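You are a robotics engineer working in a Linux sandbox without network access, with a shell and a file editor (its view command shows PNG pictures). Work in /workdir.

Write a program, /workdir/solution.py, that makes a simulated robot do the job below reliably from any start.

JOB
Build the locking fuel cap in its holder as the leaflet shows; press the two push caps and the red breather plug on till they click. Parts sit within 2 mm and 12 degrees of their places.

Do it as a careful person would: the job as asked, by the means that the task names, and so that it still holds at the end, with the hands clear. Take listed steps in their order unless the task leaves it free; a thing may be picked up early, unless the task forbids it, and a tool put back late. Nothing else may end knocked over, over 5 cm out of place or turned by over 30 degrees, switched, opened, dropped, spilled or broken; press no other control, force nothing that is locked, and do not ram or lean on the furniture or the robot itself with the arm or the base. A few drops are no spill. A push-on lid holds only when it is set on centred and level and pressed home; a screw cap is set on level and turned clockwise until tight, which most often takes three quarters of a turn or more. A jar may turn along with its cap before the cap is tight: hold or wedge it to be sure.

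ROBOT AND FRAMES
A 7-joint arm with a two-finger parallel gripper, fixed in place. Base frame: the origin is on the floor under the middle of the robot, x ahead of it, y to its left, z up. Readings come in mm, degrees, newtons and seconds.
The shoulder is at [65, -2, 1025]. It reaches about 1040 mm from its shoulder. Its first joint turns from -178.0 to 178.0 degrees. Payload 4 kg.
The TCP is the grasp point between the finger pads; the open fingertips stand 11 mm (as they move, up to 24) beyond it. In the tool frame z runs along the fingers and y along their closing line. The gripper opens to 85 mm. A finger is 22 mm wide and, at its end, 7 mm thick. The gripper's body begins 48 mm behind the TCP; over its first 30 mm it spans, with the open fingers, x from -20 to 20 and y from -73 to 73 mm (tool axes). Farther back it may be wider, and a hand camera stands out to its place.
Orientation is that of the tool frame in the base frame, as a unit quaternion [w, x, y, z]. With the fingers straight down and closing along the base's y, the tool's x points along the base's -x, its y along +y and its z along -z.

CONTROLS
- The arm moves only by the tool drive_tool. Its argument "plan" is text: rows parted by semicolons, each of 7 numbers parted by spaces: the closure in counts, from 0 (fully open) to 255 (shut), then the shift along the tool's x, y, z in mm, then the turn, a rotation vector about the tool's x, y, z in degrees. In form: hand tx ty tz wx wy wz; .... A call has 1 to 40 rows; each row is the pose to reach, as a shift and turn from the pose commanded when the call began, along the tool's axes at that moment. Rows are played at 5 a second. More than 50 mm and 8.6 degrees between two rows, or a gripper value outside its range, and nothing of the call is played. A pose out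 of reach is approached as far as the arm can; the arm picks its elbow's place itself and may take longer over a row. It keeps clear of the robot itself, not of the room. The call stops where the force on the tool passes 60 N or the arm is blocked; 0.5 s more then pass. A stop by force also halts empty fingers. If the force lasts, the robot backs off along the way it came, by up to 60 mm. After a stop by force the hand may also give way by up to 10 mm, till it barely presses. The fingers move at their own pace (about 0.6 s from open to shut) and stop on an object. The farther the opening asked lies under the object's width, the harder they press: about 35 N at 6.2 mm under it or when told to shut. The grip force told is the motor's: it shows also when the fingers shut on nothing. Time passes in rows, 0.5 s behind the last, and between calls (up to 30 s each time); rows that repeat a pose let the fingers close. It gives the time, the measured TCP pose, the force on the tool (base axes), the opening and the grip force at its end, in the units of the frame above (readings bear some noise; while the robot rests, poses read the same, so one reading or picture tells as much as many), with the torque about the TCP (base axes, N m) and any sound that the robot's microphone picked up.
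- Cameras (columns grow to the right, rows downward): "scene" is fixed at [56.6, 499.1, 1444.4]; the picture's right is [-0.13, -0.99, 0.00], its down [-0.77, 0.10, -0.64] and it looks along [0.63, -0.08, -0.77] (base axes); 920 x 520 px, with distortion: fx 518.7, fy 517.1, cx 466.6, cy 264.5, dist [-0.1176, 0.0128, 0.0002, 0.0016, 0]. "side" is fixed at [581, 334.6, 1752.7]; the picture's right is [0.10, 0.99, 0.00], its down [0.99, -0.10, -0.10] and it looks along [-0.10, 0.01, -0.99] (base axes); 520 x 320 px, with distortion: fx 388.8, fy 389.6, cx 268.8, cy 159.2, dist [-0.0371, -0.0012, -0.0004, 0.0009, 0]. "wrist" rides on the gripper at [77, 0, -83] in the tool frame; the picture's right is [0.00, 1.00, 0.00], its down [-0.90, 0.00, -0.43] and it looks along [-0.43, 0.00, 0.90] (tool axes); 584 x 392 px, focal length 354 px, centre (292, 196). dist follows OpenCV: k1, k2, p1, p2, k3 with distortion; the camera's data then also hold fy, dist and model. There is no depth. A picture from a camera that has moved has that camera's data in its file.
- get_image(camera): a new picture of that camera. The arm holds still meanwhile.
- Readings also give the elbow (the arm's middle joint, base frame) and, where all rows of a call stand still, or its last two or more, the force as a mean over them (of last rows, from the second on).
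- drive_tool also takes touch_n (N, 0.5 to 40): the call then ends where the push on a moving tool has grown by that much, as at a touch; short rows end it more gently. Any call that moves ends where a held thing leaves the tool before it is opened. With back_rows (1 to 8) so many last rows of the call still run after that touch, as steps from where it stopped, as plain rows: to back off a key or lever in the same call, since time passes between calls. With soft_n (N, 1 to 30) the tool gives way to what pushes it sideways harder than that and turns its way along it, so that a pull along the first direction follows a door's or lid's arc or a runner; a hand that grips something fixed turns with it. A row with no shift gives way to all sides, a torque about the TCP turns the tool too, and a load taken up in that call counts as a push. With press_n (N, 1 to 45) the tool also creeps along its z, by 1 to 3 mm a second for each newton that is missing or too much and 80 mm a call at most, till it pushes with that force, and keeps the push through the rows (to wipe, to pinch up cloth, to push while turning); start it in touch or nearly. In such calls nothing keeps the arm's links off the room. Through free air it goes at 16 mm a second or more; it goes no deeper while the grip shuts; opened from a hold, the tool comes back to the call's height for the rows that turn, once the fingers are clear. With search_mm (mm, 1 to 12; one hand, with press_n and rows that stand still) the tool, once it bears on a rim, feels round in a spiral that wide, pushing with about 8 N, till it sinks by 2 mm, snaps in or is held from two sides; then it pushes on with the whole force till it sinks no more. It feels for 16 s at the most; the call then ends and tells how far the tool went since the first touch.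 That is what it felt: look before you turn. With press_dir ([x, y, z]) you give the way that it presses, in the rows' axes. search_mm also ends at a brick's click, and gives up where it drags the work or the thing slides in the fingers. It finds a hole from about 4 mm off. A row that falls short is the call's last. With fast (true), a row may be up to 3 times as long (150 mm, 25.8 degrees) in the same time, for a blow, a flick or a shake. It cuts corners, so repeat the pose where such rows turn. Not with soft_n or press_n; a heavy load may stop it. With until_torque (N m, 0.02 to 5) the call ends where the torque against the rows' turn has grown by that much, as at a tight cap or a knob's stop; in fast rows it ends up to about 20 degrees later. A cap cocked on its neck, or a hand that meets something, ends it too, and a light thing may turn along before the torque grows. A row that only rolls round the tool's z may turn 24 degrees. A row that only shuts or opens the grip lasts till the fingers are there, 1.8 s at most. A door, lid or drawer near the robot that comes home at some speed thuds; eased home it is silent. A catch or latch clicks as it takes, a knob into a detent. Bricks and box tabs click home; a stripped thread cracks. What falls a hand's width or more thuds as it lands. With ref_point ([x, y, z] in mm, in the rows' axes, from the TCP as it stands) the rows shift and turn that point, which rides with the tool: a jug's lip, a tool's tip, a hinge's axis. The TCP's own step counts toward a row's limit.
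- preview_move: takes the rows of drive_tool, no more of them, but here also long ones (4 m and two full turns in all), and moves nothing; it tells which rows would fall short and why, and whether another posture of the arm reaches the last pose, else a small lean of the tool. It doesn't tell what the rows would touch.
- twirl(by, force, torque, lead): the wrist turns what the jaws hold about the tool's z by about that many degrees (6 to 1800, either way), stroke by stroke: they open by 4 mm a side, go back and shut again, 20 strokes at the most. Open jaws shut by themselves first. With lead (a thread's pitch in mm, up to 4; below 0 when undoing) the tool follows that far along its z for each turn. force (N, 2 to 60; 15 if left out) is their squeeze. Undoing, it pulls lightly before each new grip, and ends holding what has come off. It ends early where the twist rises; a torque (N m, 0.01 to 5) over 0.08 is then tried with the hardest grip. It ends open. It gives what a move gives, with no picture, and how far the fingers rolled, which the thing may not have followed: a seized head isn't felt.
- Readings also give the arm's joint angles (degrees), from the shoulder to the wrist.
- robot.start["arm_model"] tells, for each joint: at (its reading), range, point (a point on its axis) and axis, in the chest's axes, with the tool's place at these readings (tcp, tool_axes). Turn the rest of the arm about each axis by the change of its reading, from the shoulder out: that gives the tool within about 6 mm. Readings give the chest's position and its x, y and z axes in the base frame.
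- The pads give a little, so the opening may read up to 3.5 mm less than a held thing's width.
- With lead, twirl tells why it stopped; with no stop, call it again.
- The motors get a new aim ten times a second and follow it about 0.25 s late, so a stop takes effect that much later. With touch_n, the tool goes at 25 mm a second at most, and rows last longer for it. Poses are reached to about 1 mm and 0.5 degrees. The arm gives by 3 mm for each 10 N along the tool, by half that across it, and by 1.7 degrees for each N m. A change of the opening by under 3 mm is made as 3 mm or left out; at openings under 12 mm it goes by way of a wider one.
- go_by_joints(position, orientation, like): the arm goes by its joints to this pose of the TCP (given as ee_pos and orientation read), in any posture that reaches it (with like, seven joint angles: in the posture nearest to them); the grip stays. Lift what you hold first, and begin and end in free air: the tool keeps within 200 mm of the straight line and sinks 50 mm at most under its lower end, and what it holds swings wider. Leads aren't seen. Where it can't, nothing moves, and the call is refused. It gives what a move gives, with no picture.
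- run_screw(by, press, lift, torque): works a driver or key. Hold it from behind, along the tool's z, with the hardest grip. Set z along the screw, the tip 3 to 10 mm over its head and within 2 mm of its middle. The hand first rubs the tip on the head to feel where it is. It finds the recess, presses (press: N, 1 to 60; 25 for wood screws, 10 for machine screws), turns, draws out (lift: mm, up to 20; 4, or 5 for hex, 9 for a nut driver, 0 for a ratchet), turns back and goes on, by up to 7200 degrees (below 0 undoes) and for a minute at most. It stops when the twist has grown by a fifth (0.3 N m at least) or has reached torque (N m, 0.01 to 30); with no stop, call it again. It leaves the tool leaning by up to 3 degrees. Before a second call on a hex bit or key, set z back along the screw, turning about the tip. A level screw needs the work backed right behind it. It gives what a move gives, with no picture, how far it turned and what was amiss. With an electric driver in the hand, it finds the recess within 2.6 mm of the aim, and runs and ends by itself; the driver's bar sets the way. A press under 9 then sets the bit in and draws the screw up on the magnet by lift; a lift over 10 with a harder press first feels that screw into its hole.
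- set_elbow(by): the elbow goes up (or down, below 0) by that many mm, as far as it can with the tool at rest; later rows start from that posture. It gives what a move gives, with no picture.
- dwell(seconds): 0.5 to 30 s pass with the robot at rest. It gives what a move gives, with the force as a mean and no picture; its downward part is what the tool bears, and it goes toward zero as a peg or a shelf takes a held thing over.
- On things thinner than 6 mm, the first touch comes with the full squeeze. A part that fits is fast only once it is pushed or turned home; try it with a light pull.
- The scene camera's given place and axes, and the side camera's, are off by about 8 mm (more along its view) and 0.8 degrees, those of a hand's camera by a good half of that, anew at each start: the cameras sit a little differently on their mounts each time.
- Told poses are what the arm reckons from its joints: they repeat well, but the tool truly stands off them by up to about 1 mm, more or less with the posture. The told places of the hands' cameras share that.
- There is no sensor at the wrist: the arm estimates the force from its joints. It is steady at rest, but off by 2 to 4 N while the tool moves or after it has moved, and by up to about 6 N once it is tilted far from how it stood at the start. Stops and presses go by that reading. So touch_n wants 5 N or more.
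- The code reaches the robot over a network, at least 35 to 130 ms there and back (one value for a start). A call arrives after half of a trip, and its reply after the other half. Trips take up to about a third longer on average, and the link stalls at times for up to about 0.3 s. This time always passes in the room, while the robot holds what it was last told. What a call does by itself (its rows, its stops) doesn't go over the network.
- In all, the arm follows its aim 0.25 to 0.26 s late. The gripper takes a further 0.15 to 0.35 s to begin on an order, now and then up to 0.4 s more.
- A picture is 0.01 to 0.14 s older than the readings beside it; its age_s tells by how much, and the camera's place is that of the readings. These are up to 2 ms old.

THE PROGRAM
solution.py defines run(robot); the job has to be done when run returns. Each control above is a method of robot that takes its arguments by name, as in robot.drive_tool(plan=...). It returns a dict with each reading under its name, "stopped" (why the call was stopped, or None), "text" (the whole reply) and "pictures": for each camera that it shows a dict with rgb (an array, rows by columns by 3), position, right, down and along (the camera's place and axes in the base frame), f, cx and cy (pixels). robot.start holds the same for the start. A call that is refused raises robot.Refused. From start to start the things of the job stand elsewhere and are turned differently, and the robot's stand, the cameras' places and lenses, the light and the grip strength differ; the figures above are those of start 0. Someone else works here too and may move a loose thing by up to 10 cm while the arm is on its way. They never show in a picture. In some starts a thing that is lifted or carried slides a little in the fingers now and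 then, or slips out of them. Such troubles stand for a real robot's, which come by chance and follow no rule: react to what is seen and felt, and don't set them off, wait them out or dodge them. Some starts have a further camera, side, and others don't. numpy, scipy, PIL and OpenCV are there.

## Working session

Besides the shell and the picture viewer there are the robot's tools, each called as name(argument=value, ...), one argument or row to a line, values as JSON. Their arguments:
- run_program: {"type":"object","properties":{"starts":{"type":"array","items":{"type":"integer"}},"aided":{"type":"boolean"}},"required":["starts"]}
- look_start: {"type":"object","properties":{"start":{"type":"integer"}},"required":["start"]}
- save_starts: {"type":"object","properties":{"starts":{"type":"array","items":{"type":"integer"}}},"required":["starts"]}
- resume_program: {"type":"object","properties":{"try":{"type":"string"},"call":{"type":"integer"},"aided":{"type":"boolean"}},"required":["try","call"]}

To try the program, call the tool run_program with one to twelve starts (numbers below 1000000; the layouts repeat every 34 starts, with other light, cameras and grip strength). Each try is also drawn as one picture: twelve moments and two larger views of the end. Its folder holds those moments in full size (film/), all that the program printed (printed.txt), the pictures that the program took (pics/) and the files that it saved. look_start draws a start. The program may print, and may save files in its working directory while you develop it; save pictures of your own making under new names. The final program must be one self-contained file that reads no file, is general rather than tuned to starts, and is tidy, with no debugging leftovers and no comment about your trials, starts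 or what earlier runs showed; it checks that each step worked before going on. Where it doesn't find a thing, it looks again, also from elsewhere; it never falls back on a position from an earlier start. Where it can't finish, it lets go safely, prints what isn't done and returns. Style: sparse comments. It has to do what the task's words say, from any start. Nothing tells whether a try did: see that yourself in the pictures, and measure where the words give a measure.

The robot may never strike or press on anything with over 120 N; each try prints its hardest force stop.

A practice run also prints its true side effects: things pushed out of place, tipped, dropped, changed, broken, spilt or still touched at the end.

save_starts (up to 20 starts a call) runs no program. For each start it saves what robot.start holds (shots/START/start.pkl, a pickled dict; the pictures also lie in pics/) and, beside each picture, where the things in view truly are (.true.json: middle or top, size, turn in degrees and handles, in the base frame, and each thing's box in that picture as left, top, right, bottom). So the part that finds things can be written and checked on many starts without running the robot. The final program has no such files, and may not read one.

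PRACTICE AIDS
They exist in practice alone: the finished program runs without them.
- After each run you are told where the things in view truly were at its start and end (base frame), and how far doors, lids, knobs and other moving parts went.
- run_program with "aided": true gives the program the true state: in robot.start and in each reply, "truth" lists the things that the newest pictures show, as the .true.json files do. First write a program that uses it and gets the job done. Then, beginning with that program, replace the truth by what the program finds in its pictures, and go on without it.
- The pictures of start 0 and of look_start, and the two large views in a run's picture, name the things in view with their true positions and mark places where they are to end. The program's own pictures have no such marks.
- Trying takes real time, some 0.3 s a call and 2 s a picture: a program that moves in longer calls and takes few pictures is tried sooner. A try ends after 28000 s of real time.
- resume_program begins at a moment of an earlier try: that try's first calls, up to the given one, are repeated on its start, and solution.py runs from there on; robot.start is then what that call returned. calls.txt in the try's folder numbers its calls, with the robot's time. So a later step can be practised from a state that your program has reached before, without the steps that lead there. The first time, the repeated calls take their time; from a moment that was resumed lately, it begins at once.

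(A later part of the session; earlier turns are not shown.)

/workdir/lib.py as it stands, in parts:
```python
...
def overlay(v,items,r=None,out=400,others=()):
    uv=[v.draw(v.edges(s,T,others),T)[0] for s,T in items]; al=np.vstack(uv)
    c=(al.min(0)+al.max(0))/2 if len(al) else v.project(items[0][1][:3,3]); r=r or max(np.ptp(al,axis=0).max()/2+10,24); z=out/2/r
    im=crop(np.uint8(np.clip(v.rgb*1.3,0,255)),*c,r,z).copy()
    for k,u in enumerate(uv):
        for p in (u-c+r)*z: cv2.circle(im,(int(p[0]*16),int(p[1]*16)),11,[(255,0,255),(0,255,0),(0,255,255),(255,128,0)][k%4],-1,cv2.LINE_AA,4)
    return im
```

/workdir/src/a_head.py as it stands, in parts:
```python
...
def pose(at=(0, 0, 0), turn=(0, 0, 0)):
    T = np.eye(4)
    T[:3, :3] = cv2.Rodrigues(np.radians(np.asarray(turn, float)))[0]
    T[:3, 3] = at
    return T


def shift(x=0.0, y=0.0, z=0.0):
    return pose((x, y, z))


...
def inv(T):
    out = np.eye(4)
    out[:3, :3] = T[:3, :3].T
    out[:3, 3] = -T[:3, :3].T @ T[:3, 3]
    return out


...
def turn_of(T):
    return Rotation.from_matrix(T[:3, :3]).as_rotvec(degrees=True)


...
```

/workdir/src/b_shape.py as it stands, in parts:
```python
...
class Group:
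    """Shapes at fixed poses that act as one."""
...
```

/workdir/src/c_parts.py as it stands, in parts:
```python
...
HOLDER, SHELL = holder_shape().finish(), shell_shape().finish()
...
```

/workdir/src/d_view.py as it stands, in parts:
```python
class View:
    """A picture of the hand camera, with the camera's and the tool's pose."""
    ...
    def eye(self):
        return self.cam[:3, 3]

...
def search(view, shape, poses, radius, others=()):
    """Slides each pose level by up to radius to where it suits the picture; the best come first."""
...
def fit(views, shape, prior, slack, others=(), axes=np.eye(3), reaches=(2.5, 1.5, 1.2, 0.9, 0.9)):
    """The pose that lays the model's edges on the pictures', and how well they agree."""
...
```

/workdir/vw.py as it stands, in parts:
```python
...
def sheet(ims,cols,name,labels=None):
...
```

```bash
cd /workdir; cat src/d_view.py src/e_arm.py x1.py lib.py vw.py tr.py
```

```text
class View:
    """A picture of the hand camera, with the camera's and the tool's pose."""

    def __init__(self, picture, width):
        self.told = pose(picture["position"])
        u, _, v = np.linalg.svd(np.c_[picture["right"], picture["down"], picture["along"]])
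        self.told[:3, :3] = u @ v
        self.cam = self.tool = self.told
        self.f, self.centre = picture["f"], np.array([picture["cx"], picture["cy"]]) - 0.5
        self.rgb = picture["rgb"]
        self.size = np.array(self.rgb.shape[1::-1])
        self.fingers = fingers_shape(width)
        self.image = cv2.GaussianBlur(np.sqrt(self.rgb.astype(np.float32) + 6) * 16, (0, 0), 0.7)
        gx, gy = (cv2.Sobel(self.image, cv2.CV_32F, *d, scale=0.125) for d in ((1, 0), (0, 1)))
        power = (gx * gx + gy * gy).sum(2)
        self.noise = max(2.5 * np.sqrt(np.percentile(power, 35)), 2.0)
        # Edge directions as doubled angles, so that the sign of an edge doesn't count.
        self.grain = np.dstack([(gx * gx - gy * gy).sum(2), 2 * (gx * gy).sum(2)]) / (power + self.noise ** 2)[..., None]
        self.grain = self.grain.astype(np.float32)

    @property
    def eye(self):
        return self.cam[:3, 3]

    def project(self, points):
        q = apply(inv(self.cam), points)
        return q[..., :2] / np.maximum(q[..., 2:], 1e-3) * self.f + self.centre

    def at_height(self, pixels, z):
        q = (np.asarray(pixels, float) - self.centre) / self.f
        way = q @ self.cam[:3, :2].T + self.cam[:3, 2]
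        return self.eye + way * ((z - self.eye[2]) / np.minimum(way[..., 2], -1e-3))[..., None]

    def shows(self, points, others=(), border=3):
        uv = self.project(points)
        seen = ((uv > border) & (uv < self.size - 1 - border)).all(-1)
        for shape, T in [(self.fingers, self.tool), *others]:
            if seen.any():
                seen[seen] = ~shape.hides(apply(inv(T), points[seen]), apply(inv(T), self.eye))
        return seen

    def edges(self, shape, T, others=()):
        """The model's edges that show here, in the model's frame."""
        lines = shape.edges(apply(inv(T), self.eye))
        lines = lines[self.shows(apply(T, lines[:, :3]), others)]
        way = apply(inv(T), self.eye) - lines[:, :3]
        return lines[norm(np.cross(way, lines[:, 3:])) > 0.25 * norm(way)]

    def draw(self, lines, T):
        """Pixels of the edges and the normals across them."""
        uv = self.project(apply(T, lines[:, :3]))
        along = self.project(apply(T, lines[:, :3] + 0.1 * lines[:, 3:])) - uv
        return uv, along[:, ::-1] * [-1, 1] / np.maximum(norm(along), 1e-9)[:, None]

    def nearest_edges(self, uv, normal, reach):
        """For each pixel, the offset of the picture's edge along the normal, and its weight."""
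        steps = np.arange(-int(6 * reach + 5), int(6 * reach + 5) + 1) / 3
        profile = sample(self.image, uv[:, None] + normal[:, None] * steps[:, None], cv2.INTER_CUBIC)
        slope, steps = norm(profile[:, 4:] - profile[:, :-4]) * 0.75, steps[2:-2]
        left, mid, right = slope[:, :-2], slope[:, 1:-1], slope[:, 2:]
        merit = np.sqrt(mid) * ((mid >= left) & (mid > right)) * np.exp(-0.5 * (steps[1:-1] / reach) ** 2)
        at = np.arange(len(uv)), merit.argmax(1)
        left, mid, right = left[at], mid[at], right[at]
        offset = steps[1:-1][at[1]] + np.clip((left - right) / np.minimum(left - 2 * mid + right, -1e-6), -1, 1) / 6
        return offset, (merit[at] > 0) * mid ** 2 / (mid ** 2 + 4 * self.noise ** 2)

    def agreement(self, lines, T):
        """How well the picture's edges run along the model's, from -1 to 1."""
        if len(lines) < 12:
            return 0.0
        uv, normal = self.draw(lines, T)
        return float((sample(self.grain, uv[:, None])[:, 0] * doubled(normal)).sum(1).mean())

    def pull(self, points, normal):
        """Pixels along the normals for each mm that the points move."""
        q = apply(inv(self.cam), points)
        return np.c_[normal, -(normal * q[:, :2]).sum(1) / q[:, 2]] * self.f / q[:, 2:] @ self.cam[:3, :3].T


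def sample(image, uv, how=cv2.INTER_LINEAR):
    return cv2.remap(image, uv.astype(np.float32), None, how, borderMode=cv2.BORDER_REPLICATE)


def doubled(normal):
    return np.c_[normal[:, 0] ** 2 - normal[:, 1] ** 2, 2 * normal[:, 0] * normal[:, 1]]


def search(view, shape, poses, radius, others=()):
    """Slides each pose level by up to radius to where it suits the picture; the best come first."""
    found = []
    for T in poses:
        lines = view.edges(shape, T, others)
        if len(lines) < 12:
            continue
        uv, normal = view.draw(lines, T)
        middle = apply(T, lines[:, :3].mean(0))
        reach = int(radius * view.f / norm(middle - view.eye)) + 1
        low = np.floor(uv.min(0)).astype(int) - 1
        size = np.ceil(uv.max(0)).astype(int) + 2 - low
        stamp = np.zeros((size[1], size[0], 2), np.float32)
        cell = np.round(uv - low).astype(int)
        np.add.at(stamp, (cell[:, 1], cell[:, 0]), doubled(normal) / len(uv))
        window = cv2.warpAffine(view.grain, np.c_[np.eye(2), reach - low], tuple(map(int, size + 2 * reach)))
        _, score, _, at = cv2.minMaxLoc(cv2.matchTemplate(window, stamp, cv2.TM_CCORR))
        found.append((score, moved(T, view.at_height(view.project(middle) + at - reach, middle[2]) - middle)))
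    return sorted(found, key=lambda item: -item[0])


def solve(rows, misses, weights, slack, drift, reach):
    """A robust least-squares step; drift is how far the unknowns already are from their prior."""
    step = np.zeros(len(slack))
    for _ in range(4):
        w = weights / (1 + (2.5 * (misses - rows @ step) / reach) ** 2)
        step = np.linalg.solve(rows.T @ (rows * w[:, None]) + np.diag(1 / slack ** 2),
                               rows.T @ (w * misses) - drift / slack ** 2)
    return step


def nudged(T, step, axes=np.eye(3)):
    """The pose shifted, and turned about its own origin, along these axes."""
    return placed(pose(turn=axes @ step[3:]) @ T, T[:3, 3] + axes @ step[:3])


def slopes(view, lines, T, reach, axes=np.eye(3)):
    """How the edges' pixels follow a nudge of the pose, how far they miss, and their weights."""
    uv, normal = view.draw(lines, T)
    points = apply(T, lines[:, :3])
    pull = view.pull(points, normal)
    rows = np.c_[pull @ axes, np.radians(np.cross(points - T[:3, 3], pull) @ axes)]
    return (rows, *view.nearest_edges(uv, normal, reach))


def fit(views, shape, prior, slack, others=(), axes=np.eye(3), reaches=(2.5, 1.5, 1.2, 0.9, 0.9)):
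    """The pose that lays the model's edges on the pictures', and how well they agree."""
    slack, drift, T = np.array(slack, float), np.zeros(6), prior
    for k, reach in enumerate(reaches):
        if k % 2 == 0 and k < len(reaches) - 1:
            seen = [(view, view.edges(shape, T, others)) for view in views]
            seen = [(view, lines) for view, lines in seen if len(lines) >= 12]
        if not seen:
            return prior, 0.0
        data = zip(*(slopes(view, lines, T, reach, axes) for view, lines in seen))
        drift += solve(*map(np.concatenate, data), slack, drift, reach)
        T = nudged(prior, drift, axes)
    return T, np.mean([view.agreement(lines, T) for view, lines in seen])


DOWN = spin(Y, 180)


def hand_pose(at, yaw, lean=(0, 0, 0)):
    """The tool pointing down, turned by yaw, then swung by the level rotation vector lean."""
    return pose(at, lean) @ spin(Z, yaw) @ DOWN


def yaw_and_lean(T):
    axis = np.cross(-Z, T[:3, 2])
    lean = axis / max(norm(axis), 1e-9) * angle_between(-Z, T[:3, 2])
    return yaw_of(pose(turn=-lean) @ T @ DOWN), lean


class Arm:
    """Drives the tool to poses in the base frame and keeps track of what was commanded."""

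    def __init__(self, robot):
        self.robot, self.closure = robot, 0
        self.read(robot.start)
        self.aim = self.now
        model = robot.start["arm_model"]
        joints = np.array(model["point"]) + robot.start["chest position"]
        self.base = np.r_[joints[0, :2], joints[1, 2]]
        self.upper, self.fore = norm(joints[3] - joints[1]), norm(joints[5] - joints[3])
        self.hand = norm(np.add(model["tcp"], robot.start["chest position"]) - joints[5])

    def read(self, reply):
        w, x, y, z = reply["orientation"]
        self.reply, self.width = reply, reply["gripper_width"]
        self.now = pose(reply["ee_pos"], Rotation.from_quat([x, y, z, w]).as_rotvec(degrees=True))

    def posture(self, T):
        """With the elbow up: the reach to spare, the wrist's bend and the hand's roll at this pose."""
        to_wrist = T[:3, 3] - self.hand * T[:3, 2] - self.base
        span, out = norm(to_wrist), np.r_[to_wrist[:2], 0] / norm(to_wrist[:2])
        sag = np.arccos(np.clip((span ** 2 + self.fore ** 2 - self.upper ** 2) / (2 * span * self.fore), -1, 1))
        pitch = np.arctan2(to_wrist[2], to_wrist @ out) - sag
        bend = angle_between(out * np.cos(pitch) + Z * np.sin(pitch), T[:3, 2])
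        return self.upper + self.fore - span, bend, wrap(180 + yaw_and_lean(T)[0] - heading(out))

    def reaches(self, T):
        spare, bend, _ = self.posture(T)
        return 8 < spare < 380 and 15 < bend < 112

    def play(self, poses, **how):
        """Plays the poses as rows; False if the call ended early."""
        for k in range(0, len(poses), 40):
            rows = [inv(self.aim) @ T for T in poses[k:k + 40]]
            plan = ";".join("%d %.2f %.2f %.2f %.3f %.3f %.3f" % (self.closure, *T[:3, 3], *turn_of(T)) for T in rows)
            self.read(self.robot.drive_tool(plan=plan, **how))
            self.aim = poses[k:k + 40][-1]
            if self.reply["stopped"] or "out of reach" in self.reply["text"]:
                self.aim = self.now
                return False
        return True

    def line(self, start, end, step):
        """Rows from start to end that keep the wrist's roll inside its range."""
        (yaw0, lean0), (yaw1, lean1) = yaw_and_lean(start), yaw_and_lean(end)
        roll0, roll1 = self.posture(start)[2], self.posture(end)[2]
        if start is self.aim:
            roll0 += 360 * round((self.reply["joint angles"][6] - roll0) / 360)
        if abs(roll1 - roll0) > 340:
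            roll1 = roll0
        turn = roll1 - roll0 + wrap(yaw1 - yaw0 - roll1 + roll0)
        way = end[:3, 3] - start[:3, 3]
        n = int(max(norm(way) / step, (abs(turn) + norm(lean1 - lean0)) / 8.3)) + 1
        return [hand_pose(start[:3, 3] + way * t, yaw0 + turn * t, lean0 + (lean1 - lean0) * t)
                for t in np.arange(1, n + 1) / n]

    def follow(self, poses, step=45.0):
        """Goes through the poses in free air."""
        rows = []
        for start, end in zip([self.aim] + poses, poses):
            rows += self.line(start, end, step)
        done = self.play(rows)
        miss = inv(self.aim) @ self.now
        trust = 1.0 if norm(miss[:3, 3]) > 1.3 or norm(turn_of(miss)) > 0.8 else 0.3
        self.aim = self.aim @ pose(miss[:3, 3] * trust, turn_of(miss) * trust)
        return done

    def slide(self, by, step=10.0, **how):
        n = int(norm(np.asarray(by, float)) / step) + 1
        return self.play([moved(self.aim, np.multiply(by, (k + 1) / n)) for k in range(n)], **how)

    def grip(self, width):
        self.closure = int(np.clip(round(255 - 3 * width), 0, 255))
        self.play([self.aim] * 2)


import pickle
class Exp:
    def __init__(s,robot):
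        s.robot=robot; s.arm=Arm(robot); s.D=np.eye(4); s.mounts=[]; s.log=[]
    def look(s,tag=''):
        pic=s.robot.get_image(camera='wrist'); s.truth=pic.get('truth'); pic=pic['pictures']['wrist']; v=View(pic,s.arm.width); v.tool=s.arm.now
        s.mounts.append(inv(v.tool)@v.told); s.M=pose(np.mean([m[:3,3] for m in s.mounts],0),Rotation.from_matrix([m[:3,:3] for m in s.mounts]).mean().as_rotvec(degrees=True))
        v.cam=v.told@s.D; v.tool=v.told@inv(s.M); s.log.append(dict(pic,tag=tag,w=s.arm.width,now=s.arm.now,cam=v.cam,tool=v.tool,truth=s.truth)); return v
    def vp(s,at,d,yaw,tilt=0):
        T=spin(Z,yaw)@DOWN@spin(Y,tilt); return placed(T,np.array(at)-apply(T@s.M@s.D,[0,0,d]))
    def go(s,T,h=835):
        a=s.arm; z=max(h,T[2,3]); ok=a.follow([placed(a.aim,[*a.aim[:2,3],max(a.aim[2,3],h)]),placed(T,[*T[:2,3],z]),T]) 
        if not ok: print('GO',a.reply['stopped'],a.reply['text'][-400:])
    def say(s,tag):
        r=s.arm.reply; extra=[l for l in r['text'].split('\n') if l.split(':')[0] not in('time_s','ee_pos','orientation','force','ft_torque','gripper_width','finger_force','joint angles','elbow','chest position','chest axes',"joints allow a turn about the tool's z of")]
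        print('  ',tag,'err',s.arm.now[:3,3]-s.arm.aim[:3,3],'z',r['ee_pos'][2],'F',r['force'],'w',r['gripper_width'],r['finger_force'],extra)
    def calibrate(s,H):
        from scipy.optimize import least_squares
        G=Group([(HOLDER,np.eye(4)),(SHELL,shift(z=8))]); s.look(); V=[]
        for d,yaw,tilt in [(260,-30,10),(180,-30,0),(175,-90,25),(190,-150,0),(180,-90,0)]:
            s.go(s.vp(H[:3,3]+Z*25,d,yaw,tilt)); V.append(s.look('cal'))
        for rnd in range(2):
            seen=[]
            for v in V:
                v.cam=v.told@s.D; T=search(v,G,[H],15)[0][1] if rnd==0 else H
                T,q=fit([v],G,T,[5,5,8,1,1,1]); T,q=fit([v],G,T,[5,5,5,1,1,1]); seen.append(inv(v.cam)@T)
            def res(x):
                out=[]
                for v,C in zip(V,seen):
                    E=inv(pose(x[6:9],Z*x[9]))@v.told@pose(x[:3],x[3:6])@C; out+=[E[:3,3]/.25,turn_of(E)/.2]
                return np.concatenate(out+[x[:3]/10,x[3:6]/.6])
            r=least_squares(res,np.r_[np.zeros(6),H[:3,3],yaw_of(H)],loss='soft_l1'); x=r.x; s.D=pose(x[:3],x[3:6]); H=pose(x[6:9],Z*x[9]); print('cal',x,r.fun.std())
        s.H=H; s.bench=H[2,3]; s.built=[(HOLDER,H),(SHELL,H@shift(z=8))]
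    def register(s,v,others=()):
        G=Group([(sh,inv(s.H)@T) for sh,T in s.built]); T,q=fit([v],G,s.H,[.7,.7,.7,.15,.15,.4],others); C=s.H@inv(T); v.cam=C@v.cam; v.tool=C@v.tool; return C,q
def run(robot):
    np.set_printoptions(suppress=True,precision=2,linewidth=200)
    e=Exp(robot); a=e.arm; TR={}
    for t in robot.start['truth']: TR.setdefault(t['name'],[]).append(t)
    try:
        e.calibrate(pose((557,359,740),Z*-45))
        steps=[('barrel','fuel cap barrel',0,2.5,22.5,0,shift(z=3),23,11),('spring','seal spring',0,48.4,1.5,0,shift(z=3),16,3),('plate','seal plate',0,60,-1.5,0,shift(z=9),10,6),('gasket','rubber gasket',0,58,0,0,shift(z=11.3),7.7,2.5),
         ('body','latch body',0,42,4,90,shift(z=19),27,0),('cam','drive cam',0,13.2,6,90,shift(z=25.8),7.5,3),('latch','brass latch',0,14,5,0,shift(15,0,26),8,0),('latch','brass latch',1,14,5,0,spin(Z,180)@shift(15,0,26),8,0),
         ('cover','latch cover',0,42,-2,0,shift(z=36.3),9.8,2),('cap','push cap',0,11.8,2,90,shift(0,POST,38.7),7.4,0),('cap','push cap',1,11.8,2,90,shift(0,-POST,38.7),7.4,0),('plug','breather plug',0,13.9,4.5,90,shift(z=36),2.8,0)]
        for name,tn,k,w,tipz,gy,seat,depth,drop in steps:
            print('==',name); sh=SHAPES[name]; t=TR[tn][k]; P=pose((*t['centre'][:2],t['foot_top_z'][0]+e.bench-740),Z*t['yaw'])
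            if name=='latch': P=P@shift(-2.25)
            def pickyaw(y,at,per):
                az=heading(at-a.base); c=[y+per*i for i in range(-4,5)]; return min(c,key=lambda y:abs(y-az+95))
            rnd=name in('spring','plate','gasket','cap','plug')
            yaw=-60 if rnd else pickyaw(yaw_of(P)+gy,P[:3,3],180)
            e.go(e.vp(P[:3,3]+Z*8,160,yaw)); v=e.look(name+' pre'); P,q=fit([v],sh,search(v,sh,[P],4)[0][1],[2,2,.1,.05,.05,.01 if rnd else 4]); print('  seen',P[:3,3],yaw_of(P),q)
            if not rnd: yaw=pickyaw(yaw_of(P)+gy,P[:3,3],180)
            op=min(w+(14 if w<30 else 10),85); a.grip(op)
            G=hand_pose(apply(P,[4 if name=='latch' else 0,0,tipz+fingertip(w)]),yaw); a.follow([moved(G,Z*25)]); a.slide(G[:3,3]-a.aim[:3,3],8); e.say('down')
            v=e.look(name+' at'); P2,q=fit([v],sh,P,[1,1,.05,.05,.05,.01 if rnd else 2]); print('  at',P2[:3,3]-P[:3,3],q)
            a.grip(w-2 if name=='gasket' else max(w-7,0)); e.say('grip'); held=inv(a.now)@P2; held[1,3]=0
            a.slide(Z*30); v=e.look(name+' up'); T,q=fit([v],sh,v.tool@held,[1,1,.1,.5,.5,2]); print('  held',(inv(v.tool)@T)[:3,3]-held[:3,3],turn_of(inv(v.tool@held)@T),q,a.width); held=inv(v.tool)@T
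            S=e.built[1][1]@seat
            if rnd: y=pickyaw(yaw_of(e.built[1][1])+gy,S[:3,3],180); S=placed(spin(Z,y-yaw+yaw_of(P)),S[:3,3])
            elif name!='latch': S=min([S,S@spin(Z,180)],key=lambda S:abs(a.posture(S@inv(held))[2]-85))
            G=hand_pose((S@inv(held))[:3,3],yaw_and_lean(S@inv(held))[0])
            over=depth+(4 if name not in('spring','plate','gasket') else 3); e.go(moved(G,Z*max(over,48-seat[2,3])),h=850); a.follow([moved(G,Z*over)],10)
            v=e.look(name+' hover'); T,q=fit([v],sh,v.tool@held,[1,1,.1,.5,.5,2]); print('  held2',(inv(v.tool)@T)[:3,3]-held[:3,3],q); held=inv(v.tool)@T
            C,q=e.register(v,[(sh,T)]); T=v.tool@held; miss=S[:3,3]-T[:3,3]; print('  reg',apply(C,S[:3,3])-S[:3,3],q,'miss',miss,wrap(yaw_of(S)-yaw_of(T)))
            goal=a.now[:3,3]+miss; dy=0 if rnd else wrap(yaw_of(S)-yaw_of(T))
            a.play([placed(spin(Z,dy)@a.aim,[*goal[:2],a.aim[2,3]])])
            z1=goal[2]+max(depth-3,drop); a.slide(Z*(z1-a.aim[2,3]),2); e.say('enter %.1f'%(a.now[2,3]-goal[2]))
            if a.now[2,3]-z1>1.2 and name not in('cap','plug'):
                a.play([a.aim],press_n=10,search_mm=2); e.say('search %.1f'%(a.now[2,3]-goal[2])); a.aim=a.now
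            if name in('cap','plug'):
                a.slide(Z*(goal[2]-a.aim[2,3]),1); e.say('seat %.1f'%(a.now[2,3]-goal[2]))
                for i in range(5): a.slide(Z*-2.5,1); e.say('push %.1f'%(a.now[2,3]-goal[2]))
                a.slide(Z*(a.now[2,3]-a.aim[2,3]),3); e.say('ease %.1f'%(a.now[2,3]-goal[2]))
            else:
                a.slide(Z*(goal[2]+drop-a.aim[2,3]-(1 if drop==0 else 0)),1.5,touch_n=8); e.say('seat %.1f'%(a.now[2,3]-goal[2]))
            e.look(name+' in'); a.grip(a.width+4); e.say('open'); a.slide(Z*30,6); a.grip(70)
            V=[]
            for dy,tl in ((0,0),(-50,20)):
                y=yaw_of(e.H); e.go(e.vp(e.H[:3,3]+Z*35,160,y+dy,tl)); v=e.look(name+' check'); e.register(v,[(sh,S)]); V.append(v)
            Sh,q=fit(V,SHELL,e.built[1][1],[.5,.5,.05,.05,.05,2],[b for b in e.built if b[0] is not SHELL]+[(sh,S)]); print('  shell',(inv(e.H)@Sh)[:3,3],yaw_of(inv(e.H)@Sh),q); e.built[1]=(SHELL,Sh)
            T,q=fit(V,sh,S,[1,1,2,1,1,.01 if rnd else 3],e.built); print('  seated',(inv(Sh)@T)[:3,3],turn_of(inv(S)@T),q,[(t['centre'],t['foot_top_z'],t['tilt']) for t in e.truth if t['name']==tn]); e.built.append((sh,T))
    finally:
        pickle.dump(e.log,open('shots.pkl','wb'))
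import glob,pickle,time
exec(''.join(open(f).read() for f in sorted(glob.glob('/workdir/src/*.py'))))
from vw import sheet,crop
np.set_printoptions(suppress=True,precision=2,linewidth=220)
def overlay(v,items,r=None,out=400,others=()):
    uv=[v.draw(v.edges(s,T,others),T)[0] for s,T in items]; al=np.vstack(uv)
    c=(al.min(0)+al.max(0))/2 if len(al) else v.project(items[0][1][:3,3]); r=r or max(np.ptp(al,axis=0).max()/2+10,24); z=out/2/r
    im=crop(np.uint8(np.clip(v.rgb*1.3,0,255)),*c,r,z).copy()
    for k,u in enumerate(uv):
        for p in (u-c+r)*z: cv2.circle(im,(int(p[0]*16),int(p[1]*16)),11,[(255,0,255),(0,255,0),(0,255,255),(255,128,0)][k%4],-1,cv2.LINE_AA,4)
    return im
import pickle,cv2,numpy as np
def sheet(ims,cols,name,labels=None):
    h=max(i.shape[0] for i in ims); w=max(i.shape[1] for i in ims)
    rows=(len(ims)+cols-1)//cols
    W=np.zeros((rows*h,cols*w,3),np.uint8)
    for k,i in enumerate(ims):
        i=np.ascontiguousarray(i)
        if i.ndim==2: i=np.dstack([i]*3)
        i=i.copy()
        if labels: cv2.putText(i,str(labels[k]),(3,14),cv2.FONT_HERSHEY_SIMPLEX,0.45,(255,255,0),1,cv2.LINE_AA)
        W[k//cols*h:k//cols*h+i.shape[0],k%cols*w:k%cols*w+i.shape[1]]=i
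    cv2.imwrite('pics/'+name+'.png',W[...,::-1])
def crop(im,cx,cy,r,z):
    M=np.array([[z,0,(r-cx)*z],[0,z,(r-cy)*z]],float)
    return cv2.warpAffine(im,M,(int(2*r*z),int(2*r*z)),flags=cv2.INTER_CUBIC)
import pickle,json,glob,os
def truth(i):
    out={}
    for f in glob.glob(f'shots/{i}/pics/*.true.json'):
        for a in json.load(open(f))['things']:
            out[(a['name'],tuple(a['centre']))]=a
    return list(out.values())
def start(i): return pickle.load(open(f'shots/{i}/start.pkl','rb'))
```

```bash
cd /workdir; cat runs/008_start0/printed.txt | cut -c1-250 | tail -n +80; ls runs/008_start0 runs/008_start0/film
```

```text
  reg [-0.1  -0.45 -1.68] 0.3638637930876147 miss [  0.45  -0.44 -28.39] 0.4134059081416126
   enter 28.7 err [0. 0. 0.] z 828.4 F [-2.1, -1.2, 1.6] w 13.1 23.4 ['stops so far: 1, the hardest at 63 N', 'stopped in row 5: the force on the tool passed its limit at 63 N (the readings are from after the stop); the commanded pose is now the meas
   search 28.5 err [ 0.  -0.1 -0.2] z 828.2 F [-0.2, -1.3, 8.5] w 13.1 23.3 ['mean force: [-1.62, -1.29, 7.94]', 'the tool went since the first touch: [-0.4, -0.4, -0.2]', 'stops so far: 1, the hardest at 63 N']
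   seat 28.6 err [0. 0. 0.] z 828.3 F [0.1, -0.4, 2.8] w 13.1 23.1 ['stops so far: 1, the hardest at 63 N', "stopped in row 5: the force on the tool changed by as much as was asked; the commanded pose now lies on the row's line, as far along as the t
   open err [0.4 0.3 0. ] z 828.3 F [2.2, 0.8, 2.4] w 17.2 0.2 ['mean force: [1.33, 0.3, 1.97]', 'stops so far: 1, the hardest at 63 N']
  shell [-0.65  0.5   8.04] -5.127317488972839 0.5085625794947883
  seated [ 0.43  0.21 25.71] [ 0.62 -0.21 -0.62] 0.15584321023952175 [([557.0, 360.0, 776.0], [768.0, 785.0], 49)]
== latch
  seen [715.76 197.74 743.26] -50.021126461000236 0.7807335902435082
   down err [0.37 0.33 3.26] z 775.6 F [-2.5, -0.1, 5.8] w 28.1 0.3 ['stops so far: 1, the hardest at 63 N']
  at [ 0.46 -0.81  0.  ] 0.36902841234847356
   grip err [ 0.57 -0.07  3.76] z 776.1 F [-2.3, -0.8, 6.5] w 14.0 23.6 ['mean force: [-2.37, -0.52, 6.4]', 'stops so far: 1, the hardest at 63 N']
  held [-0.92  0.54 -0.01] [-0.02  0.23 -0.47] 0.32387833459559245 14.0
  held2 [ 0.03 -0.56 -0.01] 0.41550395305145943
  reg [-0.2  -0.11 -0.16] 0.3455183965904359 miss [ -1.47   0.91 -28.5 ] -0.03647575815486448
   enter 27.2 err [0. 0. 0.] z 825.5 F [1.8, -1.9, 3.0] w 14.0 23.7 ['stops so far: 2, the hardest at 63 N', 'stopped in row 11: the force on the tool passed its limit at 63 N (the readings are from after the stop); the commanded pose is now the meas
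   search -7.9 err [0. 0. 0.] z 790.4 F [-0.4, -1.0, 1.5] w 14.0 23.9 ['mean force: [1.57, -1.95, 4.13]', 'the tool went since the first touch: [5.6, -6.0, -33.9]', 'stops so far: 2, the hardest at 63 N', 'stopped in row 1: it sank and bears again, o
   seat -1.0 err [0.1 0.4 0. ] z 797.3 F [-1.1, 0.8, 0.2] w 14.0 23.7 ['stops so far: 2, the hardest at 63 N']
   open err [0.1 0.4 0. ] z 797.3 F [-1.0, 0.9, 0.1] w 18.4 0.1 ['mean force: [-1.05, 0.87, 0.11]', 'stops so far: 2, the hardest at 63 N']
  shell [-0.85  0.51  8.04] -5.956712558846803 0.49996173078724276
  seated [14.11 -0.07 25.73] [-0.18  0.43  0.63] 0.17264522390743148 [([577.0, 339.0, 767.0], [758.0, 777.0], 34), ([748.0, 148.0, 757.0], [752.0, 762.0], 0)]
== latch
  seen [746.07 148.64 743.26] -65.4538906155246 0.8228168616549083
   down err [0.37 0.5  3.26] z 775.6 F [-1.2, 0.1, 4.3] w 28.1 0.7 ['stops so far: 2, the hardest at 63 N']
  at [-0.17  0.5   0.  ] 0.17095100953588366
   grip err [0.67 0.4  3.76] z 776.1 F [-1.5, -0.4, 6.0] w 14.5 22.9 ['mean force: [-1.46, -0.25, 5.58]', 'stops so far: 2, the hardest at 63 N']
  held [0.56 0.24 0.01] [-0.    0.03  0.13] 0.023679485017153484 14.5
  held2 [0.   0.49 0.  ] -0.022375353327877254
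  reg [-0.05  0.06 -0.11] 0.23685849514535115 miss [  0.6    0.23 -11.08] -0.0652343783636411
   enter 4.0 err [-0.8  -0.13 -1.02] z 802.3 F [-0.2, 0.3, 0.4] w 14.5 22.5 ['stops so far: 2, the hardest at 63 N']
   seat -0.4 err [-0.5   0.17  0.58] z 797.9 F [-0.2, 0.5, 2.4] w 14.5 22.8 ['stops so far: 2, the hardest at 63 N']
   open err [-0.6   0.07 -0.52] z 796.8 F [0.2, 0.6, 0.7] w 18.4 0.1 ['mean force: [0.04, 0.56, 1.49]', 'stops so far: 2, the hardest at 63 N']
  shell [-0.85  0.54  8.05] -6.010399950185801 0.47350347816773614
  seated [-15.05  -0.17  26.31] [-0.05  0.12 -0.  ] 0.11188170203674228 [([577.0, 339.0, 767.0], [758.0, 777.0], 34), ([542.0, 378.0, 770.0], [761.0, 780.0], 30)]
== cover
GO None  79.8, -5.4, 2.3, 4.5, 97.2, 109.5]
elbow: [452.2, 132.0, 1100.2]
out of reach, approached as far as the arm can: row 10 (row 10: joint 4 at its end (1 is at the shoulder); short by 13.0 mm and 3.0 degrees)
joints allow a turn about the tool's z of: [280.0, -60.0]
chest position: [0.1, 0.1, 1024.9]
chest axes: [[1.0, 0.0, 0.0], [0.0, 1.0, 0.0], [0.0, 0.0, 1.0]]
stops so far: 2, the hardest at 63 N
  seen [748.47 246.71 751.26] -49.943547961816414 0.6409391248025054
   down err [-0.87  0.29  1.37] z 772.6 F [-0.8, 0.6, 2.5] w 52.0 0.7 ['stops so far: 2, the hardest at 63 N']
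  at [-0.   -0.56  0.  ] 0.31816795287441524
   grip err [0.13 0.09 3.17] z 774.4 F [-0.4, 0.9, 4.5] w 41.6 33.7 ['mean force: [-0.39, 0.95, 4.1]', 'stops so far: 2, the hardest at 63 N']
  held [-0.24 -0.6   0.01] [ 0.02 -0.07  0.35] 0.314870268898688 41.6
GO None 6, 80.7, -4.5, 1.9, 4.6, 97.0, 110.4]
elbow: [453.1, 134.8, 1092.8]
out of reach, approached as far as the arm can: row 2 (row 2: joint 4 at its end (1 is at the shoulder); short by 25.0 mm and 0.0 degrees)
joints allow a turn about the tool's z of: [280.0, -60.0]
chest position: [0.1, 0.1, 1024.9]
chest axes: [[1.0, 0.0, 0.0], [0.0, 1.0, 0.0], [0.0, 0.0, 1.0]]
stops so far: 2, the hardest at 63 N
  held2 [-0.11  0.05  0.  ] -0.04385837118975505
  reg [-0.07  0.09 -0.49] 0.35238813944577424 miss [ -8.07   5.36 -21.37] -0.5010143987772722
   enter 18.0 err [ 2.67 -0.76 11.17] z 816.8 F [7.1, -11.4, 22.4] w 41.6 33.5 ['stops so far: 2, the hardest at 63 N']
   search -14.3 err [0. 0. 0.] z 784.5 F [0.5, -0.5, 2.1] w 41.6 32.8 ['mean force: [3.7, -4.08, 7.52]', 'the tool went since the first touch: [12.8, -20.4, -31.8]', 'stops so far: 2, the hardest at 63 N', 'stopped in row 1: it sank and bears again, 
   seat 2.3 err [ 0.9  -0.1   0.27] z 801.1 F [-0.2, -0.2, 0.2] w 41.6 32.6 ['stops so far: 2, the hardest at 63 N']
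   open err [ 0.3  -0.2  -0.43] z 800.4 F [-0.2, -0.3, 0.5] w 45.3 0.0 ['mean force: [-0.25, -0.3, 0.39]', 'stops so far: 2, the hardest at 63 N']
  shell [-0.89  0.53  8.05] -7.846926583876884 0.5270843223472002
  seated [-0.63 -0.08 37.72] [ 0.11 -0.49 -1.26] 0.27043774283175415 [([602.0, 300.0, 746.0], [740.0, 753.0], 14)]
== cap
  seen [490.76 316.08 731.25] 162.00000000880223 0.8577042381404275
   down err [ 0.64 -0.08  6.45] z 763.8 F [-2.4, -2.3, 12.8] w 26.5 1.8 ['stops so far: 2, the hardest at 63 N']
  at [-0.55 -0.06 -0.  ] 0.4073613683184806
   grip err [0.24 0.32 6.95] z 764.3 F [-2.2, -2.1, 13.3] w 12.0 23.1 ['mean force: [-2.06, -2.3, 13.09]', 'stops so far: 2, the hardest at 63 N']
  held [ 0.16 -0.23  0.  ] [0.02 0.01 0.  ] 0.08554936145767651 12.0
  held2 [ 0.38 -0.38  0.01] 0.10170843727207951
  reg [-0.58 -1.26 -1.87] 0.4085152919646902 miss [ -4.51  -3.37 -24.82] 0.05043171826886805
   enter 25.0 err [0. 0. 0.] z 838.2 F [0.3, -0.2, 3.6] w 12.0 23.1 ['stops so far: 3, the hardest at 64 N', 'stopped in row 11: the force on the tool passed its limit at 64 N (the readings are from after the stop); the commanded pose is now the meas
   seat 20.8 err [ 7.    5.5  20.82] z 834.0 F [7.4, 5.1, 25.9] w 12.0 23.1 ['stops so far: 3, the hardest at 64 N']
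   push 20.1 err [ 8.5   6.7  22.62] z 833.3 F [9.2, 6.6, 27.6] w 12.0 23.6 ['stops so far: 3, the hardest at 64 N']
   push 13.4 err [0. 0. 0.] z 826.6 F [0.3, -0.1, -1.7] w 12.0 22.4 ['stops so far: 4, the hardest at 64 N', 'stopped in row 3: the force on the tool passed its limit at 60 N (the readings are from after the stop); the commanded pose is now the measu
   push 13.6 err [0.7 0.6 2.7] z 826.8 F [0.8, 1.1, 1.4] w 12.0 22.3 ['stops so far: 4, the hardest at 64 N']
   push 11.5 err [1.9 0.7 3.1] z 824.7 F [0.8, 1.1, 1.4] w 12.0 23.2 ['heard: thud, thud, thud', 'stops so far: 4, the hardest at 64 N']
   push 9.1 err [1.9 0.5 3.2] z 822.3 F [0.7, 0.6, 1.3] w 12.0 23.0 ['stops so far: 4, the hardest at 64 N']
   ease 12.5 err [1.9 0.8 3.4] z 825.7 F [-0.1, 0.6, 1.0] w 12.0 22.2 ['stops so far: 4, the hardest at 64 N']
   open err [1.9 0.8 3.3] z 825.6 F [-0.1, 0.6, 1.1] w 16.1 0.1 ['mean force: [-0.06, 0.63, 1.02]', 'stops so far: 4, the hardest at 64 N']
  shell [-1.08  0.66  8.06] -7.615979394404351 0.599485899839372
  seated [-0.03 14.99 37.15] [-0.05  0.    0.  ] 0.05877824557078601 [([578.0, 377.0, 766.0], [761.0, 771.0], 0), ([465.0, 218.0, 745.0], [740.0, 749.0], 0)]
== cap
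  seen [485.7  271.74 731.25] 6.999999998442611 0.054186381762029986
   down err [ 0.7  -0.04  6.26] z 763.6 F [-2.5, -1.2, 12.0] w 26.5 1.1 ['stops so far: 4, the hardest at 64 N']
  at [ 0.29 -0.18  0.  ] 0.04698944279852656
   grip err [1.1  0.26 6.76] z 764.1 F [-1.7, 0.2, 12.6] w 4.8 1.7 ['mean force: [-1.92, -0.29, 12.41]', 'stops so far: 4, the hardest at 64 N']
  held [ 0.02  0.12 -0.  ] [-0.01  0.    0.  ] -0.1040288781511811 4.4
  held2 [ 0.16 -0.28  0.  ] -0.11046979587145671
  reg [-0.1  -0.18 -0.29] 0.3080411699228599 miss [  0.04  -0.15 -11.12] -0.02198410111185467
   enter 6.7 err [ 0.06 -0.35  2.32] z 817.9 F [-0.9, 0.0, 3.9] w 4.4 0.0 ['stops so far: 4, the hardest at 64 N']
   seat 6.6 err [ 0.16 -0.25  6.62] z 817.8 F [-2.9, -1.4, 10.0] w 4.4 0.1 ['stops so far: 4, the hardest at 64 N']
   push 6.4 err [ 0.56 -0.65  8.92] z 817.6 F [-3.6, -2.6, 12.9] w 4.4 0.0 ['stops so far: 4, the hardest at 64 N']
   push 6.2 err [ 1.76 -1.45 11.22] z 817.4 F [-3.5, -4.7, 16.9] w 4.8 1.2 ['stops so far: 4, the hardest at 64 N']
   push 6.2 err [ 1.86 -0.65 13.72] z 817.4 F [-4.0, -3.6, 20.3] w 0.0 24.9 ['stops so far: 4, the hardest at 64 N']
   push 6.1 err [ 1.86 -0.75 16.12] z 817.3 F [-5.3, -4.9, 24.7] w 0.0 25.3 ['stops so far: 4, the hardest at 64 N']
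   push 6.1 err [ 1.86 -0.75 18.62] z 817.3 F [-6.3, -5.6, 27.8] w 0.0 24.7 ['stops so far: 4, the hardest at 64 N']
   ease 7.0 err [0. 0. 0.] z 818.2 F [-0.1, 0.6, 1.7] w 3.9 0.0 ['stops so far: 4, the hardest at 64 N', 'stopped in row 7: the held thing left the tool; the commanded pose is now the measured one']
   open err [ 0.1 -0.2  0. ] z 818.2 F [0.0, 1.0, 0.8] w 8.1 0.1 ['mean force: [0.04, 0.92, 0.9]', 'stops so far: 4, the hardest at 64 N']
  shell [-1.06  0.83  8.09] -6.744495259798651 0.623678241986441
  seated [  0.37 -15.02  37.26] [-0.02  0.05  0.  ] -0.11398119166625235 [([578.0, 377.0, 766.0], [761.0, 771.0], 0), ([465.0, 218.0, 745.0], [740.0, 749.0], 0)]
== plug
  seen [570.84 456.59 731.26] 97.00000008684067 0.8819935976421436
   down err [-0.04 -0.09  3.96] z 763.8 F [-0.3, -1.1, 7.9] w 28.3 1.3 ['stops so far: 4, the hardest at 64 N']
  at [-0.44 -0.37  0.  ] 0.4687680702449806
   grip err [-1.04  0.31  4.36] z 764.2 F [-2.4, -1.6, 9.6] w 13.6 34.6 ['mean force: [-1.95, -1.42, 8.92]', 'stops so far: 4, the hardest at 64 N']
  held [-0.32  0.15 -0.01] [ 0.02 -0.01  0.  ] 0.12209845580159 13.6
  held2 [0.28 0.31 0.  ] 0.12186456289780244
  reg [-0.59 -0.64 -1.61] 0.3335408036421933 miss [ 0.69  1.18 -3.34] -0.10705510693074416
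   enter -0.1 err [-0.89 -0.28 -0.06] z 809.9 F [-0.1, 0.0, 0.6] w 13.6 34.8 ['stops so far: 4, the hardest at 64 N']
   seat 0.1 err [-0.69 -0.18  0.14] z 810.1 F [-0.1, 0.1, 0.6] w 13.6 34.9 ['mean force: [-0.09, 0.01, 0.55]', 'stops so far: 4, the hardest at 64 N']
   push -2.0 err [-0.49  0.12  0.54] z 808.0 F [0.0, 0.2, 1.0] w 13.6 35.3 ['stops so far: 4, the hardest at 64 N']
   push -4.6 err [-0.39  0.02  0.44] z 805.4 F [0.0, 0.0, 0.8] w 13.6 35.3 ['stops so far: 4, the hardest at 64 N']
   push -6.8 err [-0.29  0.02  0.74] z 803.2 F [0.6, -0.7, 0.9] w 13.6 34.4 ['stops so far: 4, the hardest at 64 N']
   push -9.4 err [-0.09  0.32  0.64] z 800.6 F [0.3, -0.8, 0.6] w 13.6 35.1 ['stops so far: 4, the hardest at 64 N']
   push -12.0 err [-0.09  0.22  0.54] z 798.0 F [0.3, -0.6, 2.1] w 13.6 34.6 ['stops so far: 4, the hardest at 64 N']
   ease -12.1 err [-0.49  0.42 -0.1 ] z 797.9 F [0.3, -0.3, 0.4] w 13.6 34.6 ['stops so far: 4, the hardest at 64 N']
   open err [ 0.31 -0.38  0.5 ] z 798.5 F [1.9, -2.0, 1.1] w 17.7 1.2 ['mean force: [0.91, -1.23, 0.87]', 'stops so far: 4, the hardest at 64 N']
  shell [-1.09  0.85  8.09] -5.211599498147609 0.6139839585015786
  seated [ 0.3 -0.2 36. ] [ 0.17 -0.13 -0.  ] 0.14785098731481566 [([556.0, 363.0, 777.0], [771.0, 783.0], 0)]
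runs/008_start0:
calls.txt
film
film.png
pics
printed.txt
shots.pkl
solution.py

runs/008_start0/film:
00_0s.png
01_18s.png
02_56s.png
03_75s.png
04_113s.png
05_147s.png
06_192s.png
07_239s.png
08_307s.png
09_361s.png
10_447s.png
11_512s.png
```

```bash
cd /workdir; cat > d1.py <<'E'
from lib import *
L=pickle.load(open('runs/008_start0/shots.pkl','rb'))
print([(i,l['tag']) for i,l in enumerate(L)])
c=np.load('cal0.npy'); print(c)
D=pose((-4.71,-6.05,8.23),(-0.08,0.17,-0.19)); H=pose((557.33,359.03,740.2),Z*-45.05)
G=Group([(HOLDER,np.eye(4)),(SHELL,shift(z=8))])
ims=[];lab=[]
for l in L[1:6]:
    v=View(l,l['w']); v.tool=l['tool']; v.cam=v.told@D
    ims.append(overlay(v,[(G,H)],out=520)); lab.append('true')
    T,q=fit([v],G,H,[5,5,5,1,1,1]); print('from truth',(inv(H)@T)[:3,3],turn_of(inv(H)@T),q)
    v.cam=v.told; r=search(v,G,[pose((557,359,740),Z*-45)],15)[0]; T=r[1]; 
    T,q=fit([v],G,T,[5,5,8,1,1,1]); T,q=fit([v],G,T,[5,5,5,1,1,1]); E=inv(H)@v.told@D@inv(v.cam)@T; print('  from search',r[0],E[:3,3],turn_of(E),q)
sheet(ims,3,'d1',lab)
E
python d1.py
```

```text
[(0, ''), (1, 'cal'), (2, 'cal'), (3, 'cal'), (4, 'cal'), (5, 'cal'), (6, 'barrel pre'), (7, 'barrel at'), (8, 'barrel up'), (9, 'barrel hover'), (10, 'barrel in'), (11, 'barrel check'), (12, 'barrel check'), (13, 'spring pre'), (14, 'spring at'), (15, 'spring up'), (16, 'spring hover'), (17, 'spring in'), (18, 'spring check'), (19, 'spring check'), (20, 'plate pre'), (21, 'plate at'), (22, 'plate up'), (23, 'plate hover'), (24, 'plate in'), (25, 'plate check'), (26, 'plate check'), (27, 'gasket pre'), (28, 'gasket at'), (29, 'gasket up'), (30, 'gasket hover'), (31, 'gasket in'), (32, 'gasket check'), (33, 'gasket check'), (34, 'body pre'), (35, 'body at'), (36, 'body up'), (37, 'body hover'), (38, 'body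 in'), (39, 'body check'), (40, 'body check'), (41, 'cam pre'), (42, 'cam at'), (43, 'cam up'), (44, 'cam hover'), (45, 'cam in'), (46, 'cam check'), (47, 'cam check'), (48, 'latch pre'), (49, 'latch at'), (50, 'latch up'), (51, 'latch hover'), (52, 'latch in'), (53, 'latch check'), (54, 'latch check'), (55, 'latch pre'), (56, 'latch at'), (57, 'latch up'), (58, 'latch hover'), (59, 'latch in'), (60, 'latch check'), (61, 'latch check'), (62, 'cover pre'), (63, 'cover at'), (64, 'cover up'), (65, 'cover hover'), (66, 'cover in'), (67, 'cover check'), (68, 'cover check'), (69, 'cap pre'), (70, 'cap at'), (71, 'cap up'), (72, 'cap hover'), (73, 'cap in'), (74, 'cap check'), (75, 'cap check'), (76, 'cap pre'), (77, 'cap at'), (78, 'cap up'), (79, 'cap hover'), (80, 'cap in'), (81, 'cap check'), (82, 'cap check'), (83, 'plug pre'), (84, 'plug at'), (85, 'plug up'), (86, 'plug hover'), (87, 'plug in'), (88, 'plug check'), (89, 'plug check')]
[-4.71 -6.05  8.23 -0.08  0.17 -0.19]
from truth [ 0.35 -0.3  -0.15] [ 0.18 -0.72  0.13] 0.8111057153216463
  from search 0.6759226322174072 [ 0.92 -0.66 -8.39] [ 0.19 -2.64  0.29] 0.6706904028932632
from truth [-0.23 -0.22  0.32] [ 0.09 -0.22  0.12] 0.8275774256470682
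  from search 0.5346938371658325 [-0.23 -0.41 -6.39] [-1.39  1.69  0.57] 0.5540115605660807
from truth [ 0.06 -0.23  0.26] [-0.   -0.01  0.64] 0.8750822154179242
  from search 0.6048736572265625 [ 2.54 -2.21 -9.37] [-0.31 -1.33  0.34] 0.5855955466214623
from truth [-0.15  0.03  0.31] [-0.11  0.2  -0.25] 0.7935165059837341
  from search 0.5097783207893372 [-2.67 -3.51 -6.48] [-1.42  2.23 -0.66] 0.5614165924492653
from truth [0.03 0.08 0.07] [-0.3  -0.39 -0.1 ] 0.8018415060699541
  from search 0.5804671049118042 [-0.33 -0.21 -5.36] [ 1.36  2.54 -0.13] 0.6283454301527694
```

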